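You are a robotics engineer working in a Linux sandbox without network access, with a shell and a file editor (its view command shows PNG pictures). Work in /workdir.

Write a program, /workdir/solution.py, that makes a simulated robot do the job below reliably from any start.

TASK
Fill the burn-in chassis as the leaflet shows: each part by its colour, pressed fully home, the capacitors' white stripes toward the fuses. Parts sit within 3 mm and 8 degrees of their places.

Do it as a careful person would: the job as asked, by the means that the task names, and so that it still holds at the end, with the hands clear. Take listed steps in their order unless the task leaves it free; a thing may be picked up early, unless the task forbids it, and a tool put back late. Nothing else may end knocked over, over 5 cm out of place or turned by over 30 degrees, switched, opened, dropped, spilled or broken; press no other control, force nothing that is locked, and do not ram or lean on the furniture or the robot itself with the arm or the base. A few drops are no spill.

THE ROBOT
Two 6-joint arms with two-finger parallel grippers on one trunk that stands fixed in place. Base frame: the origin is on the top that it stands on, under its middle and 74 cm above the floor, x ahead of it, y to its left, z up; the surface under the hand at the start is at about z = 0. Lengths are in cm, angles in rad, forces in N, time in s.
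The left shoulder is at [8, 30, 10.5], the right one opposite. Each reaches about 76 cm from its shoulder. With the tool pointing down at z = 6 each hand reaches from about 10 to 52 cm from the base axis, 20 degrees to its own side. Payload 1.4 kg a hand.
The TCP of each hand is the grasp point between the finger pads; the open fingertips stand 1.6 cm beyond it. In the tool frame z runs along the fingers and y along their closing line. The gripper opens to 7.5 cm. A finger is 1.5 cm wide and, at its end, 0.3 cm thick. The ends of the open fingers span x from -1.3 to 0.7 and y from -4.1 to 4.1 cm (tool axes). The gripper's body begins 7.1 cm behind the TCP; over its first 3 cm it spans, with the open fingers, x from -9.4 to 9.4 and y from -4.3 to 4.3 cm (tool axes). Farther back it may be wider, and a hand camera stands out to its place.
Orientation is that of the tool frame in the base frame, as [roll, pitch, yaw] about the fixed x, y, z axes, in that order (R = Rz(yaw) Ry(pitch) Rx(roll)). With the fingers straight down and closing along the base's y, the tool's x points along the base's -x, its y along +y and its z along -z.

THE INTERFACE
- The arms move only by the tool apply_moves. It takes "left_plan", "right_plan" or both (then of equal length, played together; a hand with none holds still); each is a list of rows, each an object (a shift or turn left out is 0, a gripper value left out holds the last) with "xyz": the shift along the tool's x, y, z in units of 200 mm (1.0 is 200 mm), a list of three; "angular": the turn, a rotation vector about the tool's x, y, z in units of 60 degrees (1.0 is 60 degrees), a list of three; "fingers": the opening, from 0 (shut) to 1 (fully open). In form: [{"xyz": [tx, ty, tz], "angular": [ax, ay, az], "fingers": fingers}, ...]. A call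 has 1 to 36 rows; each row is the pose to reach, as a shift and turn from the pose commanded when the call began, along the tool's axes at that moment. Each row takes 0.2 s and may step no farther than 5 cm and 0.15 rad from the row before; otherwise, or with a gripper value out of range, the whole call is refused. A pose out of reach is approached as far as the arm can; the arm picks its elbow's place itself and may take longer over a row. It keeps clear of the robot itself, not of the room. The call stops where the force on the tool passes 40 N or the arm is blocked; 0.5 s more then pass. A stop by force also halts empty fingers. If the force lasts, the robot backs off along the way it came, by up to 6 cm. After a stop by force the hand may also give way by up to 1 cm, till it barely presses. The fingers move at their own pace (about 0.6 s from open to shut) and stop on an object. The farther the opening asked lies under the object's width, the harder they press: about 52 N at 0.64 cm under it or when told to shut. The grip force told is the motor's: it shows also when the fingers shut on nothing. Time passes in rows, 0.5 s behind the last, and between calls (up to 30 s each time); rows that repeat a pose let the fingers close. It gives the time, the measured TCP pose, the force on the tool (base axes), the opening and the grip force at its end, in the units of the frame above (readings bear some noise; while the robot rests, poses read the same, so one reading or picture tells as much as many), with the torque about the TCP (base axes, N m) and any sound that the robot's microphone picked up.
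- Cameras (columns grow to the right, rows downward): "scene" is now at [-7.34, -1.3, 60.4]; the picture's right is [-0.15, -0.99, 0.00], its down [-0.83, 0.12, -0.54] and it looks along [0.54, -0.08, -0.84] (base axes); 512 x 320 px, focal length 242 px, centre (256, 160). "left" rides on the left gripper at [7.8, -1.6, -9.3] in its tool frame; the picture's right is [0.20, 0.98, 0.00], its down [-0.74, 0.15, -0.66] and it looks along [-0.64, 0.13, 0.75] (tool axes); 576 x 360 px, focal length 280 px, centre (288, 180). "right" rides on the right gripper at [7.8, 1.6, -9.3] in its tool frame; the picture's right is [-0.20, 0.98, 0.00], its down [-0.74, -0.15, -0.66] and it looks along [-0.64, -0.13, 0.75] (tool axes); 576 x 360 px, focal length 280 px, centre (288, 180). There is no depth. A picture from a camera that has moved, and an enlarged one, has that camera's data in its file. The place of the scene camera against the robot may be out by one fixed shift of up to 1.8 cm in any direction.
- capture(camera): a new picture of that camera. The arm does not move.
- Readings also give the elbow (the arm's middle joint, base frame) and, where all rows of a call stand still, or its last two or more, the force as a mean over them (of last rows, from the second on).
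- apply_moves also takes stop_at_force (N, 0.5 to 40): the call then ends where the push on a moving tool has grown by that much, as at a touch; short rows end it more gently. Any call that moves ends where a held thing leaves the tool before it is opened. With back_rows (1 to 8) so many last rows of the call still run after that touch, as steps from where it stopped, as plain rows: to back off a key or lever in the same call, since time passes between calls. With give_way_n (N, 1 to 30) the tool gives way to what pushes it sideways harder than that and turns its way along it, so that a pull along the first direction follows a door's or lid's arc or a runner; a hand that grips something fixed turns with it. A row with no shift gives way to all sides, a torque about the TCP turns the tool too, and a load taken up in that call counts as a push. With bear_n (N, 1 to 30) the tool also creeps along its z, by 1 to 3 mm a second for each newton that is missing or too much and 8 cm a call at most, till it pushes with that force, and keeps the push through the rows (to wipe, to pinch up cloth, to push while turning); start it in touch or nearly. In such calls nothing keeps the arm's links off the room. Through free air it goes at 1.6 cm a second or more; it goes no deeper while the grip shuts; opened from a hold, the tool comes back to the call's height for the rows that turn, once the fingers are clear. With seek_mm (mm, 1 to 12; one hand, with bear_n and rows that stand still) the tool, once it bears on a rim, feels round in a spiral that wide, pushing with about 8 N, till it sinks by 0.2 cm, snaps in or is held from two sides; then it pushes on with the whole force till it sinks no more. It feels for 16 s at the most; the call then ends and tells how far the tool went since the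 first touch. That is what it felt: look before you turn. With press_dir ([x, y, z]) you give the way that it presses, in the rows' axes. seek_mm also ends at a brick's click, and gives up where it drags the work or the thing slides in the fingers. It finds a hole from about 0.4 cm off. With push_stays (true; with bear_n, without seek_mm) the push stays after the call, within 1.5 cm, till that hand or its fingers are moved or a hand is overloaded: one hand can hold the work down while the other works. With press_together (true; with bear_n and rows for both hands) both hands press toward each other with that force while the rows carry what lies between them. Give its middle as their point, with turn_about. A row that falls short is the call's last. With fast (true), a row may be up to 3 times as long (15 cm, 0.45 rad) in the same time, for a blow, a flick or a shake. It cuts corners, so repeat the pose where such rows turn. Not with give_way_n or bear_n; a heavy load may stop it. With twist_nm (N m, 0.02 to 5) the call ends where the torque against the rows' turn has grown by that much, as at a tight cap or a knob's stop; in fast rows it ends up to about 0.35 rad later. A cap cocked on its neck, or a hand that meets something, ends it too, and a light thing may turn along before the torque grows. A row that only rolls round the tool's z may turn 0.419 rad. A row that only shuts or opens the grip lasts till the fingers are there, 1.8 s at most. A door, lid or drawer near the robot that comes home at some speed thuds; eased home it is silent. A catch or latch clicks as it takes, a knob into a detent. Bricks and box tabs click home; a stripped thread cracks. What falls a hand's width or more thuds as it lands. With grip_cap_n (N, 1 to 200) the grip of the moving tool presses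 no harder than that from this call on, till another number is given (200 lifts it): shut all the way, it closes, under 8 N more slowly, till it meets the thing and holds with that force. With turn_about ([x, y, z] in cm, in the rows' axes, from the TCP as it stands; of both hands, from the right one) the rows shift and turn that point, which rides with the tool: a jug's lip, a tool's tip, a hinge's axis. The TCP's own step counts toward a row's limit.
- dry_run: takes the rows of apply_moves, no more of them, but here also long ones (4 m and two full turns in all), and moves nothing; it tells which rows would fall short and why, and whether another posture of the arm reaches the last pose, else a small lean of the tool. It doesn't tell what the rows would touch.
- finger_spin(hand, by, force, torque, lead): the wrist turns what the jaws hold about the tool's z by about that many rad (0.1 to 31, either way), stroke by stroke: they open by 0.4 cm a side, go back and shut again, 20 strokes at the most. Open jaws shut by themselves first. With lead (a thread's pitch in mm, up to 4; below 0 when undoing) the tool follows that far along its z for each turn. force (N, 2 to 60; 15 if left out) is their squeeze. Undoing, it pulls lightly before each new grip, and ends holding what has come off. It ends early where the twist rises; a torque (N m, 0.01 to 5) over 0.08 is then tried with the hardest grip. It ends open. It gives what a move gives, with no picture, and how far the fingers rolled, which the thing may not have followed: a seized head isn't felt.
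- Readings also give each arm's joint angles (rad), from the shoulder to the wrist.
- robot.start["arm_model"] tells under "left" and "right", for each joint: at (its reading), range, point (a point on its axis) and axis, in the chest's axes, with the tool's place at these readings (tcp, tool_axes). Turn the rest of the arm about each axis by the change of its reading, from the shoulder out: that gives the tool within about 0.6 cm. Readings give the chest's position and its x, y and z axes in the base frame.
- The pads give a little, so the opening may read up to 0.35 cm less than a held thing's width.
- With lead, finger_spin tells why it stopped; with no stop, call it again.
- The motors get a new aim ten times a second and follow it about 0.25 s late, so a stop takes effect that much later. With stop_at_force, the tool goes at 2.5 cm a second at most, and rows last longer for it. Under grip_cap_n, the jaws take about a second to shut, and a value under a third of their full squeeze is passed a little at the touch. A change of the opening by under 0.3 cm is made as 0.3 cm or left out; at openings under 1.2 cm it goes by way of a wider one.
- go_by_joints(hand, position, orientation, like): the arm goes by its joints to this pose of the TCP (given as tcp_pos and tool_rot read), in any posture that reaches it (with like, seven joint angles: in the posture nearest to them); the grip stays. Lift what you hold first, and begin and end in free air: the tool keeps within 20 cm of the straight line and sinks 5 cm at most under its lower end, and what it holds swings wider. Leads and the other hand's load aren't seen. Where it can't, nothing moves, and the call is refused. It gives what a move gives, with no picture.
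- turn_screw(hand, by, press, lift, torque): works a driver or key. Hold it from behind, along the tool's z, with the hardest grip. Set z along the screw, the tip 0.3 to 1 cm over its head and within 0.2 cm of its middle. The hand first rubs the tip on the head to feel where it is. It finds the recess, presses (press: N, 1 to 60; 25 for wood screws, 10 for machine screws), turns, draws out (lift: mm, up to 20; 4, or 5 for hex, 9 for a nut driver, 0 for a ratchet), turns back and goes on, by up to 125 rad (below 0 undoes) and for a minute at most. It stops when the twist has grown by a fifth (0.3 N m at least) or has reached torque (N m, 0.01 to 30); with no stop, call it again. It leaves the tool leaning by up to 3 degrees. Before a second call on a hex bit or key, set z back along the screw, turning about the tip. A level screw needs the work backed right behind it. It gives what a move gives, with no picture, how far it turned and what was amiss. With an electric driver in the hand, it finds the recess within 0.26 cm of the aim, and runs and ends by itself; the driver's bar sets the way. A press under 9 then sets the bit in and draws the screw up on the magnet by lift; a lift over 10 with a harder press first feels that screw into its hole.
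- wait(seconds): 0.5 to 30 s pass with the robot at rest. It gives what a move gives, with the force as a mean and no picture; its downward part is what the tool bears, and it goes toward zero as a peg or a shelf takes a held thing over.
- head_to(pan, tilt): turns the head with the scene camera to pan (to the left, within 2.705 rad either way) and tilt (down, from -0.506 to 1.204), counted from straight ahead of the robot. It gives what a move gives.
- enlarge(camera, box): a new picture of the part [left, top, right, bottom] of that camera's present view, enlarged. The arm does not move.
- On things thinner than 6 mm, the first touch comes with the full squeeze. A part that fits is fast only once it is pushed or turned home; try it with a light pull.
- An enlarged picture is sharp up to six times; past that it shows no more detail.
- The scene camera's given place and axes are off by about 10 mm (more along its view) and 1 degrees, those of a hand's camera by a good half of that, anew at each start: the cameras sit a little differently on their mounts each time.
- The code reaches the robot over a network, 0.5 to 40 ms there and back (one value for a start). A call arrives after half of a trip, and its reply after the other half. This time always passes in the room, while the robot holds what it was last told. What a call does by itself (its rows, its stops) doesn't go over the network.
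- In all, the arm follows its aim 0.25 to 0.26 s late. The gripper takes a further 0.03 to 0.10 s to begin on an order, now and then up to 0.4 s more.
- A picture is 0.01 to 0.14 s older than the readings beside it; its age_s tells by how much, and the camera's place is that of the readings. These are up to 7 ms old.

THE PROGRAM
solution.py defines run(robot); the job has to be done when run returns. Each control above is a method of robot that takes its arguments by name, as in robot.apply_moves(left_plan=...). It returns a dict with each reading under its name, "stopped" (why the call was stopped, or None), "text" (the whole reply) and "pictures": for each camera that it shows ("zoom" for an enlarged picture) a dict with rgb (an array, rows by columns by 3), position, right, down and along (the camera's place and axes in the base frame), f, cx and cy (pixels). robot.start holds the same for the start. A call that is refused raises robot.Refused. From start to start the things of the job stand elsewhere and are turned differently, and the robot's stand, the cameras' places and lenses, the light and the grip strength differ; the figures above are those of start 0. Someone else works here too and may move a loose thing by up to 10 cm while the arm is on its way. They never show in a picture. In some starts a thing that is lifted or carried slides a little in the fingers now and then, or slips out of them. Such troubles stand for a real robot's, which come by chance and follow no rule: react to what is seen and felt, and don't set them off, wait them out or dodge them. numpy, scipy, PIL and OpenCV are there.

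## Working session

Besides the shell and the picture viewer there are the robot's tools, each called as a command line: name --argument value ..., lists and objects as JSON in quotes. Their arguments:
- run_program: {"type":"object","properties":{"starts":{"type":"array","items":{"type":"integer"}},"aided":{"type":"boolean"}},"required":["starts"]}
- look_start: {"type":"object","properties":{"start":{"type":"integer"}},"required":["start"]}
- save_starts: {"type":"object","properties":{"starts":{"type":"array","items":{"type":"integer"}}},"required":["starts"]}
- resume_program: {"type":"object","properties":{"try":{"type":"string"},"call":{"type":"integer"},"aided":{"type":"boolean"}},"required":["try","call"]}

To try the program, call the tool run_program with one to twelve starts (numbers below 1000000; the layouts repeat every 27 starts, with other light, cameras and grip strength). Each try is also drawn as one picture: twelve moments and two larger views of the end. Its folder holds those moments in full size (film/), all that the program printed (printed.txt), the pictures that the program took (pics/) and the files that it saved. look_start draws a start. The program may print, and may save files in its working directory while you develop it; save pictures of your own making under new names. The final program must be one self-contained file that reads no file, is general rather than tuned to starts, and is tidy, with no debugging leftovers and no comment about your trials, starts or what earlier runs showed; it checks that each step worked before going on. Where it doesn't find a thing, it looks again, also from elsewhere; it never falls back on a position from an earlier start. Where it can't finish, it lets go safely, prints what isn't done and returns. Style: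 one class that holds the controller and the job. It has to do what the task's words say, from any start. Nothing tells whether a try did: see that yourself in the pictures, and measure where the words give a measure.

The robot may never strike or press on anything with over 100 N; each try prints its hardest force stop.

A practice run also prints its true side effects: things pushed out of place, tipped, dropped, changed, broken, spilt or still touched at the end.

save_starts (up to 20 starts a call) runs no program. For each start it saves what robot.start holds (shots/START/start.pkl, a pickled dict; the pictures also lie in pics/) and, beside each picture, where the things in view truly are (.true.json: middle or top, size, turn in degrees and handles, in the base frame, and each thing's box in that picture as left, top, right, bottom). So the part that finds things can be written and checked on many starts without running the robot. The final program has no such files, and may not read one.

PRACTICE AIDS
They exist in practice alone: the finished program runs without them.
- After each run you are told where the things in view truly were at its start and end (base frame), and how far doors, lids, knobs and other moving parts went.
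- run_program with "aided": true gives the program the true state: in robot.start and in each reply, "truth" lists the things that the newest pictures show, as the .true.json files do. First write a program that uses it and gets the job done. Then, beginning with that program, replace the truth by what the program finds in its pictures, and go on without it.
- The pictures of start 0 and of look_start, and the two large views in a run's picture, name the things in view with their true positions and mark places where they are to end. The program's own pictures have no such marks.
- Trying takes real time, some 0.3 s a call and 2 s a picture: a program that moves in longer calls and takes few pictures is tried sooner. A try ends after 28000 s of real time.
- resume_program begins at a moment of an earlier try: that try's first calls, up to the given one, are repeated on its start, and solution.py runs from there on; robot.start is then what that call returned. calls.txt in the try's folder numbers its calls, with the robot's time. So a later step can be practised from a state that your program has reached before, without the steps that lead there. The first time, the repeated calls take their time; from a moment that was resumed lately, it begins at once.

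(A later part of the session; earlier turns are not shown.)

```bash
cd /workdir; wc -l src/*.py dev/*.py | tail -60; cat src/00*.py src/10*.py src/20*.py
```

```text
    18 src/00_head.py
   178 src/10_geom.py
   204 src/20_models.py
   102 src/25_hand.py
   365 src/30_vision.py
   126 src/35_find.py
   154 src/40_plan.py
   202 src/50_ctl.py
   175 src/55_cal.py
   136 src/60_plan.py
   389 src/70_job.py
     4 src/90_run.py
    54 dev/base.py
   101 dev/ctl.py
     7 dev/data.py
    23 dev/e1.py
    38 dev/e10.py
    24 dev/e11.py
     3 dev/e12.py
    36 dev/e13.py
    21 dev/e2.py
    23 dev/e3.py
    20 dev/e4.py
    22 dev/e5.py
    21 dev/e6.py
    27 dev/e7.py
    19 dev/e8.py
    18 dev/e9.py
     8 dev/ed.py
    25 dev/f1.py
    51 dev/fitcal.py
    35 dev/harness.py
    46 dev/kin.py
    39 dev/lib.py
    20 dev/mont.py
    29 dev/r1.py
    24 dev/r2.py
    17 dev/s1.py
    36 dev/store.py
    15 dev/t1.py
    15 dev/t10.py
    29 dev/t11.py
    15 dev/t12.py
    26 dev/t13.py
    14 dev/t14.py
    22 dev/t15.py
    31 dev/t2.py
    24 dev/t3.py
    15 dev/t4.py
    22 dev/t5.py
    15 dev/t6.py
    19 dev/t7.py
    16 dev/t8.py
    15 dev/t9.py
    59 dev/trace.py
    62 dev/vis0.py
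    60 dev/vis1.py
    21 dev/x1.py
  3335 total
"""Fill the burn-in chassis as its leaflet shows.

Each part is found with the head and hand cameras, picked up however it lies, passed from
hand to hand until it is held pins down, lined up over its socket by eye and pressed home.

Lengths are in cm. The world frame lies on the table under the middle of the chassis, with x
from the fuses to the capacitors. A part's frame lies in the middle of its body, with z along
its pins and, on a capacitor, x toward the stripe.
"""
from itertools import product
from types import SimpleNamespace as Record

import cv2
import numpy as np
from scipy.optimize import least_squares
from scipy.spatial import ConvexHull
from scipy.spatial.transform import Rotation


# ---------------------------------------------------------------- geometry

EX, EY, EZ = np.eye(3)
DOWN = np.diag([-1.0, 1.0, -1.0])
HALF_TURN = np.diag([-1.0, -1.0, 1.0, 1.0])


def length(v):
    return np.linalg.norm(v, axis=-1)


def unit(v):
    return v / np.maximum(length(v), 1e-9)[..., None]


def ramp(x, low, high):
    return np.clip((x - low) / (high - low), 0, 1)


def turn(vector):
    """Rotation matrices of rotation vectors."""
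    vector = np.array(vector, float)
    return Rotation.from_rotvec(vector.reshape(-1, 3)).as_matrix().reshape(vector.shape + (3,))


def about(axis, angle):
    return turn(np.asarray(angle, float)[..., None] * axis)


def rotvec(matrix):
    return Rotation.from_matrix(matrix.reshape(-1, 3, 3)).as_rotvec().reshape(matrix.shape[:-1])


def rigid(rotation=np.eye(3), at=(0, 0, 0)):
    """Poses from rotations and positions."""
    at = np.asarray(at, float)
    pose = np.zeros(np.broadcast_shapes(rotation.shape[:-2], at.shape[:-1]) + (4, 4))
    pose[..., :3, :3], pose[..., :3, 3], pose[..., 3, 3] = rotation, at, 1
    return pose


def shift(vector):
    return rigid(at=vector)


def invert(pose):
    back = pose[..., :3, :3].swapaxes(-1, -2)
    return rigid(back, -(back @ pose[..., :3, 3:])[..., 0])


def carry(pose, points):
    """The points (n, 3) as each of the poses carries them."""
    return np.asarray(points) @ pose[..., :3, :3].swapaxes(-1, -2) + pose[..., None, :3, 3]


def nudge(pose, step):
    """The pose shifted by step[:3] and turned about its own origin by step[3:]."""
    step = np.asarray(step, float)
    return rigid(turn(step[..., 3:]) @ pose[..., :3, :3], pose[..., :3, 3] + step[..., :3])


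def gap(start, end):
    """The step that nudges one pose to the other."""
    spin = rotvec(end[..., :3, :3] @ start[..., :3, :3].swapaxes(-1, -2))
    return np.concatenate([end[..., :3, 3] - start[..., :3, 3], spin], -1)


def grid(*axes):
    return np.stack(np.meshgrid(*axes, indexing="ij"), -1).reshape(-1, len(axes)).astype(float)


def corners(centre, half):
    return np.asarray(centre) + grid(*[(-h, h) for h in half])


def drum(radius, levels, sides=12, centre=(0, 0)):
    """Corner points of an upright cylinder."""
    angle, z = grid(np.arange(sides) * 2 * np.pi / sides, levels).T
    return np.c_[centre[0] + radius * np.cos(angle), centre[1] + radius * np.sin(angle), z]


def solid(points):
    """The convex body spanned by the points: its corners and its face planes."""
    planes = np.unique(ConvexHull(points).equations.round(4) + 0.0, axis=0)
    return Record(points=np.asarray(points, float), planes=planes)


def moved(body, pose):
    return Record(points=carry(pose, body.points), planes=body.planes @ invert(pose))


def distance(bodies, points, limit=3.0):
    """How far each point is outside the nearest body, up to the limit; negative inside."""
    flat = np.ascontiguousarray(points.reshape(-1, 3).T, np.float32)
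    nearest = np.full(flat.shape[1], limit, np.float32)
    for body in bodies:
        near = np.ones(len(nearest), bool)
        for axis, low, high in zip(flat, body.points.min(0), body.points.max(0)):
            near &= (axis > np.float32(low - limit)) & (axis < np.float32(high + limit))
        index = np.flatnonzero(near)
        planes = body.planes.astype(np.float32)
        outside = (planes[:, :3] @ flat.take(index, 1) + planes[:, 3:]).max(0)
        nearest[index] = np.minimum(nearest[index], outside)
    return nearest.reshape(points.shape[:-1])


def pierce(body, origin, rays):
    """How many ray lengths from the origin each ray enters the body; infinite if it misses."""
    height = body.planes[:, :3] @ origin + body.planes[:, 3]
    rate = body.planes[:, :3] @ rays.T + 1e-12
    cross = -height[:, None] / rate
    enter = np.where(rate < 0, cross, 0).max(0)
    leave = np.where(rate > 0, cross, np.inf).min(0)
    return np.where(enter < leave, enter, np.inf)


# ---------------------------------------------------------------- arm kinematics

JOINTS = [0, 1, 3, 4, 5, 6]


def make_chain(model, chest):
    """An arm's kinematics. Its joints count from the posture of the model, wrist squared."""
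    axes = unit(np.array(model["axis"])[JOINTS]) @ chest[:3, :3].T
    signs = np.sign(np.sum(axes * [EZ, EY, EY, EY, -EX, -EZ], 1))
    limits = (np.array(model["range"]) - np.array(model["at"])[:, None])[JOINTS]
    limits = np.sort(limits * signs[:, None], 1)
    tool = Rotation.from_matrix(np.array(model["tool_axes"]).T).as_matrix()
    chain = Record(axes=axes * signs[:, None], tool=chest @ rigid(tool, model["tcp"]),
                   points=carry(chest, np.array(model["point"])[JOINTS]))
    square = np.arcsin(chain.axes[5] @ chain.axes[1]) * np.eye(6)[4]
    chain.tool, chain.points, chain.axes = forward(chain, square)
    chain.low, chain.high = limits.T - square
    points, axes = chain.points, chain.axes
    chain.wrist = points[5] + axes[5] * ((points[4] - points[5]) @ axes[5])
    return chain


def forward(chain, q):
    """The tool's pose, and a point and the axis of each joint, at these joint angles."""
    pose, points, axes = rigid(at=np.zeros(q.shape[:-1] + (3,))), [], []
    for i, (point, axis) in enumerate(zip(chain.points, chain.axes)):
        points.append(pose[..., :3, :3] @ point + pose[..., :3, 3])
        axes.append(pose[..., :3, :3] @ axis)
        spin = about(axis, q[..., i])
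        pose = pose @ rigid(spin, point - spin @ point)
    return pose @ chain.tool, np.stack(points, -2), np.stack(axes, -2)


def inverse(chain, pose):
    """The joint angles for tool poses, and whether the arm is long enough for them."""
    points, axes = chain.points, chain.axes
    side, out = axes[1], np.cross(axes[1], axes[0])
    motion = pose @ invert(chain.tool)
    wrist = motion[..., :3, :3] @ chain.wrist + motion[..., :3, 3] - points[0]
    radius = np.maximum(np.hypot(wrist @ out, wrist @ side), 1.0)
    offset = (chain.wrist - points[0]) @ side
    swing = np.arctan2(wrist @ side, wrist @ out) - np.arcsin(offset / radius)
    basis = np.array([axes[4], axes[1], axes[5]])
    rest = basis @ about(axes[0], -swing) @ motion[..., :3, :3] @ basis.T
    pitch = np.arctan2(rest[..., 0, 2], rest[..., 2, 2])
    yaw = -np.arcsin(np.clip(rest[..., 1, 2], -1, 1))
    roll = np.arctan2(rest[..., 1, 0], rest[..., 1, 1])
    shoulder, elbow, bend, end = (np.r_[points[1:4], [chain.wrist]] - points[0]) @ (out + 1j * axes[0])
    goal = radius + 1j * (wrist @ axes[0]) - (end - bend) * np.exp(-1j * pitch) - shoulder
    upper, fore = elbow - shoulder, bend - elbow
    cosine = (abs(goal) ** 2 - abs(upper) ** 2 - abs(fore) ** 2) / (2 * abs(upper * fore))
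    fold = np.arccos(np.clip(cosine, -1, 1)) + np.angle(fore / upper)
    lift = -np.angle(goal / (upper + fore * np.exp(-1j * fold)))
    flex = (pitch - lift - fold + np.pi) % (2 * np.pi) - np.pi
    return np.stack([swing, lift, fold, flex, yaw, roll], -1), abs(cosine) < 1


def jacobian(chain, q, point):
    """How a point that rides with the tool shifts, and how the tool turns, with each joint."""
    _, points, axes = forward(chain, q)
    return np.r_[np.cross(axes, point - points).T, axes.T]


# ---------------------------------------------------------------- the kit

SOCKET_TOP = 4.2
PANEL_TOP = 3.65
BOARD_TOP = 0.8
STRIPE = 0.48  # half the angle that a capacitor's stripe spans
DISC = 0.87  # radius of the bare metal on a capacitor's top

# half: half sizes of the body; label: those of the print on its top; pin: the length of its pins;
# pins: x, y and half sizes of each of them.
KINDS = {
    "capacitor": Record(half=(1.24, 1.24, 1.97), bevel=0.15, pin=0.86, socket=(1.6, 1.6),
                        pins=[(x, 0, 0.08, 0.08) for x in (-0.5, 0.5)]),
    "relay": Record(half=(1.3, 1.4, 1.5), bevel=0.17, label=(0.6, 0.65), pin=1.1, socket=(1.7, 1.8),
                    pins=[(x, 0, 0.04, 0.26) for x in (-0.75, 0.75)]
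                    + [(0, y, 0.26, 0.04) for y in (-0.8, 0.8)]),
    "link": Record(half=(0.6, 1.55, 1.29), bevel=0.33, label=(0.075, 0.95), pin=1.6, socket=(1.6, 1.9),
                   pins=[(0, y, 0.16, 0.16) for y in (-0.95, 0.95)]),
    "fuse": Record(half=(0.44, 1.45, 1.12), bevel=0.1, label=(0.25, 0.45), pin=1.16, socket=(1.6, 1.9),
                   pins=[(0, y, 0.04, 0.36) for y in (-0.8, 0.8)]),
}
COLOURS = {"relay": ("orange",), "link": ("red",), "capacitor": ("blue", "brown"), "fuse": ("blue", "yellow")}
# The parts that a patch of each colour may belong to.
LOOKALIKES = {"blue": [("capacitor", "blue"), ("fuse", "blue")], "red": [("link", "red")],
              "orange": [("capacitor", "brown"), ("relay", "orange")], "yellow": [("fuse", "yellow")]}
FLANGE = Record(centre=(0, 0, -0.93), half=(0.53, 1.54, 0.19))  # the rim on a fuse's top

# The sockets, in the order of the leaflet's steps.
SOCKETS = {
    "C1": ("capacitor", 5.3, 10.8), "C2": ("capacitor", 5.3, 5.4),
    "C3": ("capacitor", 5.3, 0.0), "C4": ("capacitor", 5.3, -5.4),
    "K1": ("relay", -0.1, 8.1), "K2": ("relay", -0.1, 2.7), "K3": ("relay", -0.1, -2.7),
    "J1": ("link", 5.3, -10.8), "J2": ("link", -0.1, -10.8),
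    "F1": ("fuse", -5.3, 10.8), "F2": ("fuse", -5.3, 5.4),
    "F3": ("fuse", -5.3, 0.0), "F4": ("fuse", -5.3, -5.4),
}
HOLE_PLAY = 0.1  # how far a hole is wider than its pin on each side
CHASSIS_HALF = (8.7, 14.2)
HOLDERS = [(9.1, 19), (9.1, 25), (9.1, -19), (9.1, -25), (1.1, 19), (1.1, 25.5), (1.1, -19), (1.1, -25.5),
           (-6.9, 19), (-6.9, 25.5), (-6.9, -19), (-6.9, -25.5), (-12.4, 19)]

WORK_AREA = Record(centre=(-3, 0), half=(31, 52))  # where loose parts are looked for
TOUR = grid((8, -6, -20), (22, -22, 36, -36, 0), [1])  # where the hands' cameras look for them

# The green panel in the leaflet's view from above: its corners as places on the chassis, the
# heights of its lower and upper edge, its width, and the standing leaflet around its middle.
PANEL_CORNERS = grid((-8.1, 8.1), (-13.5, 13.5))
PANEL_LEVELS = (2.6, 9.9)
PANEL_WIDTH = 12.9
LEAFLET = np.array([(x, y, z) for x, z in ((-3.5, 0), (10.0, 26.6), (16.0, 0)) for y in (-8.5, 33.8)])

TINT, PALE, METAL, PRINT = range(4)  # what a patch of surface looks like


def block(x, y, half, low, high):
    return corners((x, y, (low + high) / 2), (*half, (high - low) / 2))


def rounded(centre, half, bevel):
    """Points on the corners of a box with rounded edges."""
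    ball = unit(grid(*[(0, 0.45, 1)] * 3)[1:]) * bevel + np.subtract(half, bevel)
    return np.concatenate([centre + ball * signs for signs in corners((0, 0, 0), (1, 1, 1))])


def spread(half, step):
    """The middles of equal pieces, about a step long, of the range from -half to half."""
    count = max(1, round(2 * half / step))
    return ((np.arange(count) + 0.5) / count * 2 - 1) * half


def box_skin(centre, half, step, look):
    """Patches on a box, as rows of position, normal, area and look."""
    faces = []
    for axis, sign in product(range(3), (-1, 1)):
        points = grid(*[[sign * h] if i == axis else spread(h, step) for i, h in enumerate(half)])
        area = 4 * np.prod(half) / half[axis] / len(points)
        faces.append(np.c_[points + centre, np.tile([*np.eye(3)[axis] * sign, area, look], (len(points), 1))])
    return np.concatenate(faces)


def on_stripe(points, margin=0.0):
    return (abs(np.arctan2(points[:, 1], points[:, 0])) < STRIPE + margin) & (points[:, 2] < 1.35)


def part_skin(name, step):
    """Patches on a part's body, label and pins; the small ones count for more than their area."""
    kind = KINDS[name]
    skin = box_skin((0, 0, 0), kind.half, step, TINT)
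    if name == "capacitor":
        radius, _, half = kind.half
        ends = skin[(skin[:, 5] != 0) & (length(skin[:, :2]) < radius)]
        ends[(ends[:, 2] < 0) & (length(ends[:, :2]) < DISC), 7] = PALE
        angle, z = grid(spread(np.pi, step / radius), spread(half, step)).T
        out = np.c_[np.cos(angle), np.sin(angle)]
        area = np.full(len(z), 4 * np.pi * radius * half / len(z))
        skin = np.r_[ends, np.c_[out * radius, z, out, 0 * z, area, 0 * z]]
        skin[on_stripe(skin), 7] = PALE
        label = skin[:0]
    else:
        label = box_skin((0, 0, 0), (*kind.label, kind.half[2]), step * 0.8, PRINT)
        label = label[label[:, 5] < 0]
        label[:, 6] = 0.09 * skin[:, 6].sum() / len(label)
    pins = [box_skin((x, y, kind.half[2] + kind.pin / 2), (hx, hy, kind.pin / 2), step * 0.8, METAL)
            for x, y, hx, hy in kind.pins]
    pins = np.concatenate(pins)
    pins[:, 6] *= np.clip(0.25 * skin[:, 6].sum() / pins[:, 6].sum(), 1, 5)
    return np.r_[skin, label, pins]


def ring_marks(centre, radius, normal, count):
    """The edge of a round mark, as rows of position, direction into the mark and normal."""
    out = drum(1, [0], count)
    return np.c_[centre + out * radius, -out, np.tile(normal, (count, 1))]


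def oblong_marks(centre, half, normal, step):
    """The edge of an oblong mark, in the same form."""
    rim = box_skin(centre, (*half, 1e-3), step, 0)
    rim = rim[rim[:, 5] == 0]
    return np.c_[rim[:, :3], -rim[:, 3:6], np.tile(normal, (len(rim), 1))]


def look_alike_turns(name):
    """The turns that leave a part's outline nearly the same; the first is no turn."""
    if name == "capacitor":
        spins = about(EY, [[0], [np.pi]]) @ about(EZ, np.arange(24) * np.pi / 12)
    else:
        spins, half = Rotation.create_group("O").as_matrix().round(), KINDS[name].half
        spins = spins[abs(abs(spins) @ half - half).max(1) < 0.4]
        spins = spins[np.argsort(-np.trace(spins, 0, 1, 2))]
    return rigid(spins.reshape(-1, 3, 3))


def part_shape(name):
    """What the cameras and the planner know of a kind of part."""
    kind = KINDS[name]
    radius, _, half = kind.half
    pieces, marks = [rounded((0, 0, 0), kind.half, kind.bevel)], np.zeros((0, 9))
    body = corners((0, 0, 0), kind.half)
    if name == "fuse":
        pieces.append(rounded(FLANGE.centre, FLANGE.half, kind.bevel))
    if name == "capacitor":
        body = drum(radius, (-half, half))
        pieces = [np.concatenate([
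            drum(radius - kind.bevel * (1 - np.cos(a)), np.array([-1, 1]) * (half - kind.bevel * (1 - np.sin(a))), 48)
            for a in np.linspace(0, np.pi / 2, 4)])]
        marks = ring_marks(-half * EZ, DISC, -EZ, 36)
        marks = marks[~on_stripe(marks, 0.2)]
        for sign, z in product((-1, 1), np.linspace(-1.6, 1.0, 20)):
            out, along, _ = about(EZ, sign * STRIPE).T
            marks = np.r_[marks, [[*out * radius + z * EZ, *-sign * along, *out]]]
        for sign, r in product((-1, 1), np.linspace(DISC + 0.1, radius - 0.1, 4)):
            out, along, _ = about(EZ, sign * STRIPE).T
            marks = np.r_[marks, [[*out * r - half * EZ, *-sign * along, *-EZ]]]
    if name == "link":
        marks = oblong_marks(-half * EZ, kind.label, -EZ, 0.1)
    pins = np.concatenate([block(x, y, (hx, hy), half, half + kind.pin) for x, y, hx, hy in kind.pins])
    skin = part_skin(name, 1.1)
    skin = skin[skin[:, 7] <= PALE]
    return Record(name=name, turns=look_alike_turns(name), half=np.array(kind.half), pieces=pieces, marks=marks, body=solid(body),
                  pins=solid(pins), coarse=part_skin(name, 0.42), fine=part_skin(name, 0.14),
                  probes=np.r_[body, skin[:, :3]], area=skin[:, 6].sum() / 4,
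                  thin=2 * max(kind.pins[0][2:]) + 0.35, gloss=0.9 if name == "capacitor" else 0.6,
                  tips=np.array([(x, y, half + kind.pin) for x, y, _, _ in kind.pins]))


def chassis_shape():
    """The white sockets with their holes, on the green panel."""
    pieces, marks = [], []
    xy = grid(spread(CHASSIS_HALF[0] - 0.3, 0.9), spread(CHASSIS_HALF[1] - 0.3, 0.9))
    white = np.zeros(len(xy), bool)
    for name, x, y in SOCKETS.values():
        kind = KINDS[name]
        pieces.append(block(x, y, kind.socket, PANEL_TOP, SOCKET_TOP))
        white |= (abs(xy - (x, y)) < kind.socket).all(1)
        for px, py, hx, hy in kind.pins:
            centre = np.array([x + px, y + py, SOCKET_TOP])
            if hx == hy:
                marks.append(ring_marks(centre, hx + HOLE_PLAY, EZ, 10))
            else:
                marks.append(oblong_marks(centre, (hx + HOLE_PLAY, hy + HOLE_PLAY), EZ, 0.25))
    skin = np.c_[xy, np.where(white, SOCKET_TOP, PANEL_TOP), np.tile([*EZ, 0.8], (len(xy), 1)),
                 np.where(white, PALE, TINT)]
    return Record(name="chassis", pieces=pieces, marks=np.concatenate(marks), coarse=skin, gloss=0)


def home_pose(socket):
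    """The pose on the chassis of a part that is fully home in the socket."""
    name, x, y = SOCKETS[socket]
    return rigid(DOWN, (x, y, SOCKET_TOP + KINDS[name].half[2]))


def chassis_bodies():
    blocks = [block(x, y, KINDS[name].socket, 0, SOCKET_TOP) for name, x, y in SOCKETS.values()]
    return [solid(points) for points in blocks + [block(0, 0, CHASSIS_HALF, 0, PANEL_TOP)]]


SHAPES = {name: part_shape(name) for name in KINDS}
CHASSIS = chassis_shape()
CHASSIS_BODIES = chassis_bodies()
GROUND = [solid(block(0, 0, (90, 90), -5, 0)), solid(block(-1, 0, (16, 36), -1, BOARD_TOP))]  # table and kit board
HOLDER_BODIES = [solid(block(x, y, (1.9, 1.6) if (x, y) == HOLDERS[2] else (1.6, 1.9), 0, 2.6)) for x, y in HOLDERS]
```

```bash
cd /workdir; cat src/30*.py src/35*.py
```

```text
# ---------------------------------------------------------------- vision

# Hue, its range to either side, and least saturation, once the picture is white balanced.
HUES = {"red": (0, 10, 0.33), "orange": (23, 10, 0.27), "brown": (19, 11, 0.2),
        "yellow": (50, 9, 0.42), "blue": (220, 22, 0.33), "green": (150, 35, 0.17)}
DARK_PRINT = ("orange", "yellow")  # parts of other colours bear a white print
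BOARD_COLOUR = np.array([0.9, 1.0, 1.07])
FAR = 999.0


def camera_pose(picture):
    axes = np.array([picture["right"], picture["down"], picture["along"]]).T
    return rigid(Rotation.from_matrix(axes).as_matrix(), picture["position"])


def make_view(picture, pose, gains):
    """A white balanced picture with its camera's pose."""
    rgb = cv2.GaussianBlur((picture["rgb"] * gains / 255).astype(np.float32), (0, 0), 0.8)
    return Record(rgb=rgb, hsv=cv2.cvtColor(rgb, cv2.COLOR_RGB2HSV), pose=pose, f=picture["f"],
                  centre=np.array([picture["cx"], picture["cy"]]) - 0.5,
                  size=np.array(rgb.shape[1::-1]), depth=np.full(rgb.shape[:2], FAR, np.float32))


def project(view, points):
    """The pixels and depths of points."""
    local = (points - view.pose[:3, 3]) @ view.pose[:3, :3]
    depth = np.maximum(local[..., 2], 0.5)
    return view.centre + view.f * local[..., :2] / depth[..., None], depth


def rays(view, pixels):
    """The rays through pixels, each one unit of depth long."""
    flat = (pixels - view.centre) / view.f
    return np.concatenate([flat, np.ones_like(flat[..., :1])], -1) @ view.pose[:3, :3].T


def on_level(view, pixels, z):
    """Where the rays through pixels meet a level plane."""
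    ray = rays(view, pixels)
    return view.pose[:3, 3] + ray * (z - view.pose[2, 3]) / np.minimum(ray[..., 2:], -1e-3)


def in_frame(view, pixels, margin=0):
    return ((pixels >= margin) & (pixels <= view.size - 1 - margin)).all(-1)


def lookup(image, pixels):
    """The image's values at the pixels, given as rows by columns by 2."""
    return cv2.remap(image, pixels.astype(np.float32), None, cv2.INTER_LINEAR, borderMode=cv2.BORDER_REPLICATE)


def depth_map(view, bodies):
    """How far off the nearest of the bodies is at each pixel."""
    depth = np.full(view.size[::-1] // 2, FAR, np.float32)
    for body in bodies:
        pixels, depths = project(view, body.points)
        low, high = np.zeros(2, int), view.size // 2
        if depths.min() > 0.5:
            low, high = np.clip([pixels.min(0) / 2 - 1, pixels.max(0) / 2 + 2], low, high).astype(int)
        if depths.max() > 0.5 and (high > low).all():
            cells = grid(range(low[1], high[1]), range(low[0], high[0]))[:, ::-1]
            patch = depth[low[1]:high[1], low[0]:high[0]]
            hits = pierce(body, view.pose[:3, 3], rays(view, cells * 2 + 0.5))
            np.minimum(patch, hits.reshape(patch.shape), out=patch)
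    return cv2.resize(depth, tuple(view.size), interpolation=cv2.INTER_NEAREST)


def mask_off(view, bodies):
    """The view with what lies behind the bodies marked as hidden."""
    return Record(**{**vars(view), "depth": depth_map(view, bodies)})


def tint(view, colour):
    """How surely each pixel has the colour, from 0 to 1."""
    hue, saturation, value = cv2.split(view.hsv)
    if colour == "white":
        return ramp(saturation, 0.3, 0.12) * ramp(value, 0.2, 0.6)
    middle, width, least = HUES[colour]
    sure = ramp(abs((hue - middle + 180) % 360 - 180), width + 3, width - 3)
    sure *= ramp(saturation, least - 0.06, least + 0.06) * ramp(saturation * value, 0.02, 0.05)
    vivid = np.maximum(ramp(saturation, 0.53, 0.63) * ramp(value, 0.3, 0.48), ramp(value, 0.6, 0.72))
    return sure * {"orange": 0.75 + 0.25 * vivid, "brown": 1 - vivid}.get(colour, 1)


def morph(image, operation, size):
    return cv2.morphologyEx(image, operation, np.ones([int(size / 2) * 2 + 3] * 2, np.uint8))


def evidence(view, shape, colour, scale):
    """How much each pixel speaks for each look of a patch, at so many pixels to the cm."""
    _, saturation, value = cv2.split(view.hsv)
    own, whiteness, level = tint(view, colour), value * (1 - saturation), value + 0.05
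    grey = ramp(saturation, 0.13, 0.07) * ramp(value, 0.28, 0.4)
    against = 1 - 0.5 * np.maximum(ramp(saturation, 0.4, 0.55), ramp(value, 0.3, 0.2))
    glint = ramp(morph(whiteness, cv2.MORPH_TOPHAT, shape.thin * scale) / level, 0.1, 0.3)
    notch = morph(own, cv2.MORPH_BLACKHAT, shape.thin * scale)
    strokes = morph(*(value, cv2.MORPH_BLACKHAT) if colour in DARK_PRINT else (whiteness, cv2.MORPH_TOPHAT), scale / 4)
    return np.stack([own - against * (1 - own),
                     0.4 * grey + 0.4 * ramp(saturation, 0.26, 0.1) - 0.2 - own,
                     0.9 * glint + notch - 0.55 - 1.1 * (1 - own) * ramp(saturation, 0.25, 0.45),
                     morph(ramp(strokes / level, 0.06, 0.2), cv2.MORPH_DILATE, scale / 5) - 0.5])


def agreement(view, maps, shape, skin, poses):
    """For each pose, the evidence summed over the pixels that the shape would cover."""
    local = (invert(view.pose) @ poses).astype(np.float32)
    patches = skin.T.astype(np.float32)
    x, y, z = (local[:, :3, :3] @ patches[:3] + local[:, :3, 3:]).swapaxes(0, 1)
    z = np.maximum(z, 0.5)
    u, v = x / z * np.float32(view.f) + np.float32(view.centre[0]), y / z * np.float32(view.f) + np.float32(view.centre[1])
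    eye = invert(local)[:, :3, 3].astype(np.float32)
    facing = eye @ patches[3:6] - (patches[:3] * patches[3:6]).sum(0)
    pins = skin[:, 7] == METAL
    if pins.any():
        way = eye[:, :, None] - patches[:3, pins] + 1e-6
        ends = (np.array([-1, 1])[:, None, None, None] * shape.half[:, None] - patches[:3, pins]) / way
        facing[:, pins] *= np.maximum(ends.min(0).max(1), 0) > ends.max(0).min(1)
    width, height = view.size
    inside = (u > 0) & (u < width - 1) & (v > 0) & (v < height - 1)
    index = np.where(inside, (v + 0.5).astype(np.int32) * width + (u + 0.5).astype(np.int32), 0)
    seen = inside & (facing > 0) & (z < view.depth.take(index) + 0.25)
    votes = maps.take(index + skin[:, 7].astype(np.int32) * width * height)
    mirror = ramp(facing / np.sqrt(x * x + y * y + z * z), 0.65, 0.3) * (skin[:, 7] == TINT)
    votes += mirror * (0.1 - votes.clip(max=0.1)) * shape.gloss  # a slanting surface mirrors other colours
    return (votes * seen * facing * patches[6] / (z * z * z)).sum(1) * view.f ** 2


def climb(score, poses, scatter, keep, rng, rounds=12):
    """Improve the best of the poses by ever smaller random steps; the best come first."""
    values = np.concatenate([score(batch) for batch in np.array_split(poses, len(poses) // 400 + 1)])
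    best = np.argsort(-values)[:keep]
    poses, values = poses[best], values[best]
    for size in np.geomspace(1, 0.15, rounds):
        steps = rng.normal(size=(len(poses), 12, 6)) * scatter * size * (rng.random((len(poses), 12, 6)) < 0.6)
        trials = nudge(poses[:, None], steps)
        results = score(trials.reshape(-1, 4, 4)).reshape(len(poses), -1)
        better = results.max(1) > values
        poses[better] = trials[better, results.argmax(1)[better]]
        values = np.maximum(values, results.max(1))
    return poses[np.argsort(-values)]


def outline(view, shape, pose):
    """Points on the border of the shape's tinted area, and its outward normals in the picture."""
    points, normals = [], []
    covered = np.zeros(view.depth.shape, np.uint8)
    for piece in shape.pieces:
        piece = carry(pose, piece)
        pixels, depth = project(view, piece)
        if depth.min() < 2 or not in_frame(view, pixels, -20).any():
            continue
        ring = cv2.convexHull(pixels.astype(np.float32), returnPoints=False)[:, 0]
        cv2.fillConvexPoly(covered, pixels[ring].round().astype(np.int32), 1)
        ring = np.r_[ring, ring[0]]
        sides = np.diff(pixels[ring], axis=0)
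        arc = np.r_[0, np.cumsum(length(sides))]
        stops = np.arange(1, arc[-1], 4.0)
        points.append(np.stack([np.interp(stops, arc, piece[ring, i]) for i in range(3)], 1))
        normals.append(unit(sides[np.searchsorted(arc, stops) - 1]) @ [[0, -1], [1, 0]])
    if not points:
        return np.zeros((0, 3)), np.zeros((0, 2))
    points, normals = np.concatenate(points), np.concatenate(normals)
    keep = lookup(covered, (project(view, points)[0] + 2 * normals)[None])[0] == 0
    if shape.name == "capacitor":
        keep &= ~on_stripe(carry(invert(pose), points), 0.3)
    elif shape.name == "chassis":
        keep &= carry(invert(pose), points)[:, 2] > SOCKET_TOP - 0.02  # the shaded sides have no clear edge
    else:  # a face that is seen nearly edge on mirrors what lies behind it
        sight = unit(view.pose[:3, 3] - points)
        out = normals @ view.pose[:3, :2].T
        out = unit(out - sight * np.sum(out * sight, 1, keepdims=True)) @ pose[:3, :3]
        facing = np.sum(np.sign(out) * (abs(out) > 0.96) * (sight @ pose[:3, :3]), 1)
        keep &= (facing < 0.015) | (facing > 0.2)
    spots = carry(pose, shape.marks[:, :3])
    across, up = shape.marks[:, 3:6] @ pose[:3, :3].T, shape.marks[:, 6:] @ pose[:3, :3].T
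    along = project(view, spots + 0.01 * np.cross(up, across))[0] - project(view, spots)[0]
    sight = view.pose[:3, 3] - spots
    facing = np.sum(sight * up, 1) > length(sight) * np.maximum(0.3, 9 * length(sight) / view.f)
    return np.r_[points[keep], spots[facing]], np.r_[normals[keep], unit(along[facing]) @ [[0, 1], [-1, 0]]]


def edges(view, shape, pose, inner, reach):
    """Match the outline to the picture's edges, within the reach in cm.

    Gives how each point's pixel moves along its normal as the pose is nudged, how far off its
    edge is, and how clear that is.
    """
    points, normals = outline(view, shape, pose)
    pixels, depth = project(view, points)
    keep = in_frame(view, pixels, 5)
    if keep.any():
        for offset in (-3, 0, 4):
            keep &= depth < lookup(view.depth, (pixels + offset * normals).round()[None])[0] + 0.3
    if not keep.any():
        return np.zeros((0, 6)), np.zeros(0), np.zeros(0)
    points, normals, pixels, depth = points[keep], normals[keep], pixels[keep], depth[keep]
    span = np.maximum(reach * view.f / depth, 2)[:, None]
    steps = np.arange(-int(span.max()) - 3, int(span.max()) + 4)
    lines = pixels[:, None] + steps[:, None] * normals[:, None]
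    sideways = normals[:, None, ::-1] * [1.2, -1.2]
    colours = sum(lookup(view.rgb, lines + side * sideways) for side in (-1, 0, 1)) / 3
    slope = length(colours[:, 3:-1] - colours[:, 1:-3])
    member = lookup(inner, lines)
    drop = np.clip(member[:, :-6] - member[:, 6:], 0.33 * shape.gloss, 1)
    before, here, after = slope[:, :-2], slope[:, 1:-1], slope[:, 2:]
    steps = steps[3:-3]
    merit = np.sqrt(here) * drop * (here >= before) * (here > after) * ramp(abs(steps), span * 2, 0)
    best = np.arange(len(points)), (merit * (abs(steps) <= span)).argmax(1)
    peak = 0.5 * (after - before)[best] / np.maximum((2 * here - before - after)[best], 1e-6)
    clarity = ramp(drop[best], 0.15, 0.6) * ramp(here[best], 0.01, 0.08) * (merit[best] > 0)
    slant = np.sum(normals * (pixels - view.centre), 1) / view.f
    pull = (np.c_[normals, -slant] * (view.f / depth)[:, None]) @ view.pose[:3, :3].T
    return np.c_[pull, np.cross(points - pose[:3, 3], pull)], steps[best[1]] + np.clip(peak, -1, 1), clarity


def refine(views, shape, colour, pose, slack, reaches=(0.35, 0.25, 0.15, 0.08, 0.05), prior=None, shifts=None):
    """Fit the shape's outline to the views, near the prior pose by the slack of each step.

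    Views after the first may be off by a shift of their own. Gives the pose, these shifts,
    how many outline points match an edge, and their share of the visible ones.
    """
    prior = pose if prior is None else prior
    inner = [tint(view, colour) for view in views]
    shifts = np.zeros((len(views), 3)) if shifts is None else shifts
    stiffness = 1 / np.r_[slack, np.full(3 * len(views) - 3, 0.1)] ** 2
    for reach in reaches:
        rows, misses, weights = [], [], []
        for i, view in enumerate(views):
            pulls, miss, clarity = edges(view, shape, shift(shifts[i]) @ pose, inner[i], reach)
            rows.append(np.concatenate([pulls] + [pulls[:, :3] * (i == k) for k in range(1, len(views))], 1))
            misses.append(miss)
            weights.append(clarity)
        rows, misses, weights = map(np.concatenate, (rows, misses, weights))
        scale = np.maximum(length(rows[:, :3]) * reach / 3, 0.9)
        drift = np.r_[gap(prior, pose), shifts[1:].ravel()]
        step = np.zeros(len(drift))
        for _ in range(5):
            trust = weights / (1 + ((misses - rows @ step) / scale) ** 2) ** 1.5 * 0.5
            belief = stiffness / (1 + stiffness * (drift + step) ** 2 / 9)
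            information = rows.T * trust @ rows + np.diag(belief)
            step = np.linalg.solve(information, rows.T * trust @ misses - belief * drift)
        pose = nudge(pose, step[:6])
        shifts[1:] += step[6:].reshape(-1, 3)
    matched = np.sum((abs(misses - rows @ step) < 1.5) & (weights > 0.2))
    return Record(pose=pose, shifts=shifts, matched=matched, share=matched / max(len(misses), 1))


def fit_chassis(view, rng, doubt):
    """A fit that gives the camera's pose by the chassis, or None; the view's may be off by the doubt."""
    pose, reaches = np.eye(4), (0.3, 0.2, 0.12, 0.08, 0.05)
    slack = doubt * np.array([1, 1, 0.6, 0.02, 0.02, 0.025])
    if doubt > 0.4:
        maps = 2 * np.stack([tint(view, "green"), tint(view, "white")]) - 1
        seeds = nudge(pose, rng.normal(size=(int(1200 * doubt), 6)) * slack)
        pose = climb(lambda poses: agreement(view, maps, CHASSIS, CHASSIS.coarse, poses),
                     seeds, slack / 3, 8, rng)[0]
        reaches = (0.9, 0.7, 0.5) + reaches
    fit = refine([view], CHASSIS, "white", pose, slack, reaches)
    fit.camera = invert(fit.pose) @ view.pose
    return fit if fit.matched > 50 and fit.share > 0.45 else None


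def board_colours(view):
    """The colours, with green as 1, of the kit board in a located and masked view."""
    pixels, depth = project(view, grid(spread(15, 1.5) - 1, spread(35, 1.5), [BOARD_TOP]))
    seen = in_frame(view, pixels, 2) & (depth < lookup(view.depth, pixels[None])[0] + 0.3)
    colours = lookup(view.rgb, pixels[None])[0]
    colours = colours[seen & (colours.min(1) > 0.25) & (colours.max(1) < 0.97)]
    return colours / colours[:, 1:2]


def clearance(shape, poses, bodies):
    return distance(bodies, carry(poses, shape.probes), 1.5).min(-1)


def plausibility(shape, poses, bodies):
    """How well loose parts in these poses would rest among the bodies; 0 is best."""
    points = carry(poses, np.r_[shape.probes, shape.tips])
    room = distance(bodies, points, 1.5)
    sunk = np.maximum(-room[:, :len(shape.probes)].min(1) - 0.15, -points[..., 2].min(1) - 0.15)
    spans = (points - poses[:, None, :3, 3]) @ drum(1, [0], 8).T - 4 * np.maximum(room - 0.15, 0)[..., None]
    toppling = -spans.max(1).min(1)
    upright = abs(poses[:, 2, :3])
    lean = np.sqrt(np.maximum(1 - upright.max(1) ** 2, 0))
    if shape.name == "capacitor":
        lean = np.minimum(upright[:, 2], length(upright[:, :2]))
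    return -0.6 * np.maximum(sunk, 0) - 0.12 * toppling.clip(0, 3) - 0.04 * ramp(lean, 0.05, 0.25)


def witness(view, shape, colour, pose):
    """What a view has to say on a part near this pose."""
    scale = view.f / project(view, pose[:3, 3])[1]
    return Record(view=view, shape=shape, area=shape.area * scale ** 2, maps=evidence(view, shape, colour, scale))


def rate(seen, poses, fine=False):
    """How well each of the poses agrees with a witness; about 1 for a clear match."""
    return agreement(seen.view, seen.maps, seen.shape, seen.shape.fine if fine else seen.shape.coarse, poses) / seen.area


def resting_poses(view, shape, pixel, bodies, rng):
    """Poses in which a part that shows at the pixel could rest on the bodies."""
    faces = np.r_[about(EY, np.arange(4) * np.pi / 2), about(EX, [-np.pi / 2, np.pi / 2])]
    rolls = about(EZ, np.arange(0, 6.2, np.pi / 4) if shape.name == "capacitor" else np.zeros(1))
    flat = about(EZ, np.arange(0, 6.2, np.pi / 12))[:, None, None] @ faces[:, None] @ rolls
    spins = np.r_[flat.reshape(-1, 3, 3), Rotation.random(900, random_state=rng).as_matrix()]
    spots = np.array([on_level(view, pixel, z) for z in np.arange(0.5, 7.5, 0.4)])
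    free = distance(bodies, spots) > 0.2
    poses = rigid(spins[:, None], spots[free][:10] if free.any() else spots[-1:])
    fits = clearance(shape, poses, bodies) > -0.25
    poses = poses[np.arange(len(poses)), np.where(fits.any(1), fits.argmax(1), -1)]
    return nudge(poses, rng.normal(size=(len(poses), 6)) * [0.35, 0.35, 0, 0, 0, 0])


def distinct(shape, poses, count):
    """The first few of the poses that differ in more than the part's symmetry."""
    chosen = []
    for pose in poses:
        if all(apart(shape, pose, other) > 0.45 for other in chosen) and len(chosen) < count:
            chosen.append(pose)
    return chosen


def apart(shape, first, second):
    """How far the part's corners are from each other in two poses."""
    twins = [second] if shape.name == "capacitor" else [second, second @ HALF_TURN]
    return min(length(carry(first, shape.body.points) - carry(twin, shape.body.points)).max() for twin in twins)


def vote(seen, pose):
    """How well the witness agrees with each way round that a part with the outline of this pose may be."""
    return rate(seen, pose @ seen.shape.turns, True)


def best_shift(seen, pose):
    """The shift across the line of sight that best lays the pose on a witness."""
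    steps = grid(*[np.linspace(-0.8, 0.8, 9)] * 2) @ seen.view.pose[:3, :2].T
    return steps[np.argmax(rate(seen, shift(steps) @ pose) - 0.08 * length(steps))]


def fit_loose(views, shape, colour, seeds, bodies, rng):
    """The pose of a loose part that best explains the views, searched for from the seeds."""
    witnesses = [witness(view, shape, colour, seeds[0]) for view in views]
    scatter = np.array([0.25, 0.25, 0.2, 0.15, 0.15, 0.15])
    guesses = []
    for seen in witnesses:
        def score(poses):
            return rate(seen, poses) + plausibility(shape, poses, bodies)
        found = distinct(shape, climb(score, seeds, scatter, 30, rng), 4)
        twins = np.concatenate([pose @ shape.turns for pose in found[:2]])
        guesses += found + distinct(shape, climb(score, twins, scatter / 2, 16, rng, 6), 6)
    fits = []
    for guess in distinct(shape, guesses, 20):
        shifts = np.array([best_shift(seen, guess) for seen in witnesses])
        fit = refine(views, shape, colour, shift(shifts[0]) @ guess, [0.15, 0.15, 0.08, 0.06, 0.06, 0.06],
                     shifts=shifts - shifts[0])
        fit.ratings = [rate(seen, shift([offset]) @ fit.pose, True)[0] for seen, offset in zip(witnesses, fit.shifts)]
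        fit.score = (fit.ratings[0] + 0.7 * np.maximum(fit.ratings[1:], 0).sum()) / (0.3 + 0.7 * len(views))
        fit.score += 0.15 * fit.share + plausibility(shape, fit.pose[None], bodies)[0] - 0.1 * length(fit.shifts).max()
        fits.append(fit)
    fit = max(fits, key=lambda fit: fit.score)
    fit.votes = sum(vote(seen, shift(offset) @ fit.pose) for seen, offset in zip(witnesses, fit.shifts))
    return fit


def blobs(mask, least):
    """The pixels of each patch of the mask that has at least this area, largest first."""
    _, labels, stats, _ = cv2.connectedComponentsWithStats(mask.astype(np.uint8))
    areas = stats[1:, cv2.CC_STAT_AREA]
    return [np.argwhere(labels == i + 1)[:, ::-1] * 1.0 for i in np.argsort(-areas) if areas[i] >= least]


def chassis_guesses(view):
    """Poses that the chassis may have, but for a half turn, by the green patches in a view in the base frame."""
    for pixels in blobs(tint(view, "green") > 0.5, 200)[:3]:
        centre, size, angle = cv2.minAreaRect(on_level(view, pixels, PANEL_TOP)[:, :2].astype(np.float32))
        yaw = np.radians(angle + 90 * (size[0] > size[1]))
        if 20 < max(size) < 40:
            yield rigid(about(EZ, yaw), (*centre, 0))


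def leaflet_panels(view):
    """The pixels of the corners of green patches behind the chassis, and the sheet's pose by each."""
    for pixels in blobs(tint(view, "green") > 0.5, 4e-3 * view.f ** 2)[:6]:
        ray = rays(view, pixels)
        upright = ray[:, :0:-1] / ray[:, :1]
        quad = pixels[(upright / upright.std(0) @ np.sign(PANEL_CORNERS).T).argmax(0)]
        spots = on_level(view, quad, np.repeat(PANEL_LEVELS, 2)[:, None])
        across = (spots[1] - spots[0] + spots[3] - spots[2]) / 2
        if spots[:, 0].min() > CHASSIS_HALF[0] + 2 and abs(length(across) - PANEL_WIDTH) < 1.5:
            yaw = np.arctan2(-across[0], across[1])
            yield quad, rigid(about(EZ, yaw), spots.mean(0) * (1, 1, 0))


def read_panel(view, quad):
    """The colour for each socket as a green panel shows it; None if it is not the view from above."""
    mapping = cv2.getPerspectiveTransform(PANEL_CORNERS.astype(np.float32), quad.astype(np.float32))
    patch = grid(spread(1.5, 0.1), spread(1.5, 0.1))
    pixels = {socket: cv2.perspectiveTransform((patch + (x, y))[None], mapping)
              for socket, (_, x, y) in SOCKETS.items()}
    colours = {}
    for name, choices in COLOURS.items():
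        places = {socket: pixels[socket] for socket in SOCKETS if SOCKETS[socket][0] == name}
        if len(choices) == 1 and min(lookup(tint(view, choices[0]), at).mean() for at in places.values()) < 0.1:
            return None
        blueness = np.array([lookup(view.rgb, at)[0].mean(0) @ (-1, 0, 1) for at in places.values()])
        if len(choices) == 2 and np.ptp(blueness) < 0.025:
            return None
        for socket, blue in zip(places, blueness > (blueness.min() + blueness.max()) / 2):
            colours[socket] = choices[0 if blue else -1]
    return colours


def fit_mount(views, width, mount):
    """The hand camera's pose on the tool, by its views of the shut and the open fingers; or None."""
    tips = [(0, APEX), (1, APEX + (width / 2 + 0.16) * EY), (1, APEX - (width / 2 + 0.16) * EY)]
    views = [Record(**{**vars(view), "pose": mount}) for view in views]
    greys = [view.rgb[..., 0] for view in views]
    up = unit(np.diff(project(views[0], np.array([APEX - EY, APEX + EY]))[0], axis=0)[0]) @ [[0, -1], [1, 0]]
    seen = []
    for i, tip in tips:
        dark = (np.percentile(greys[i], 3) + np.median(greys[i][:100])) / 2
        patches = blobs((greys[i] < dark) & (greys[1 - i] > greys[i] * 1.5), 150)
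        pixels = np.concatenate([np.zeros((0, 2))] + patches)
        pixels = pixels[length(pixels - project(views[i], tip)[0]) < 80]
        if not len(pixels):
            return None
        seen.append(pixels[pixels @ up > (pixels @ up).max() - 3].mean(0) + up * 1.5)

    def misses(step):
        views[0].pose = views[1].pose = nudge(mount, step)
        pixels = [project(views[i], tip)[0] for i, tip in tips]
        return np.r_[np.ravel(np.subtract(pixels, seen)), step / (0.6, 0.6, 0.6, 0.01, 0.01, 0.01)]

    fit = least_squares(misses, np.zeros(6))
    return nudge(mount, fit.x) if length(fit.fun) < 5 else None


def part_bodies(part):
    return [moved(part.shape.body, part.pose), moved(part.shape.pins, part.pose)]


def in_work_area(points):
    return (abs(points[..., :2] - WORK_AREA.centre) < WORK_AREA.half).all(-1)


def coloured_spots(view, known):
    """The places and colours of what shows in the work area besides the known bodies, nearest first."""
    covered = cv2.dilate((depth_map(view, known) < FAR).astype(np.uint8), np.ones((7, 7), np.uint8))
    spots = []
    for colour in LOOKALIKES:
        mask = (tint(view, colour) > 0.5) & (covered == 0)
        inward = cv2.distanceTransform(mask.astype(np.uint8), cv2.DIST_L2, 3)
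        for pixels in blobs(mask, 8):
            merit = lookup(inward, pixels[None, :30000])[0] - 0.2 * length(pixels[:30000] - pixels.mean(0))
            place = on_level(view, pixels[merit.argmax()], 2.0)
            area = len(pixels) * (project(view, place)[1] / view.f) ** 2
            if in_work_area(place) and 0.6 < area < 60:
                spots.append(Record(place=place, colour=colour))
    return sorted(spots, key=lambda spot: length(spot.place - view.pose[:3, 3]))


def recognise(views, place, colour, bodies, rng, guess=None):
    """The part that best explains a patch of the colour at this place in the first view, or None."""
    parts = []
    for name, shade in next(kinds for kinds in LOOKALIKES.values() if colour in dict(kinds).values()):
        shape = SHAPES[name]
        seeds = resting_poses(views[0], shape, project(views[0], place)[0], bodies, rng)
        if guess is not None:
            near = nudge(guess, rng.normal(size=(8, 1, 6)) * (0.2, 0.2, 0.1, 0, 0, 0)) @ shape.turns
            seeds = np.r_[near.reshape(-1, 4, 4), seeds]
        fit = fit_loose(views, shape, shade, seeds, bodies, rng)
        if fit.share > 0.3 and fit.ratings[0] * shape.area > 1.2:
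            parts.append(Record(shape=shape, colour=shade, pose=fit.pose, votes=fit.votes, merit=fit.score * shape.area))
    return max(parts, key=lambda part: part.merit, default=None)


def tinted_share(view, part, pose):
    """How much of the part's coloured surface shows its colour, if it has this pose; 1 if it is hidden."""
    scale = view.f / project(view, pose[:3, 3])[1]
    skin = part.shape.fine[part.shape.fine[:, 7] == TINT]
    own = tint(view, part.colour)
    votes, area = (agreement(view, image, part.shape, skin, pose[None])[0] for image in (own, np.ones_like(own)))
    return votes / area if area > 1.2 * scale ** 2 else 1.0


def still_there(view, part):
    """Whether the view leaves it open that the part lies where it was seen."""
    return tinted_share(view, part, part.pose) > 0.5
```

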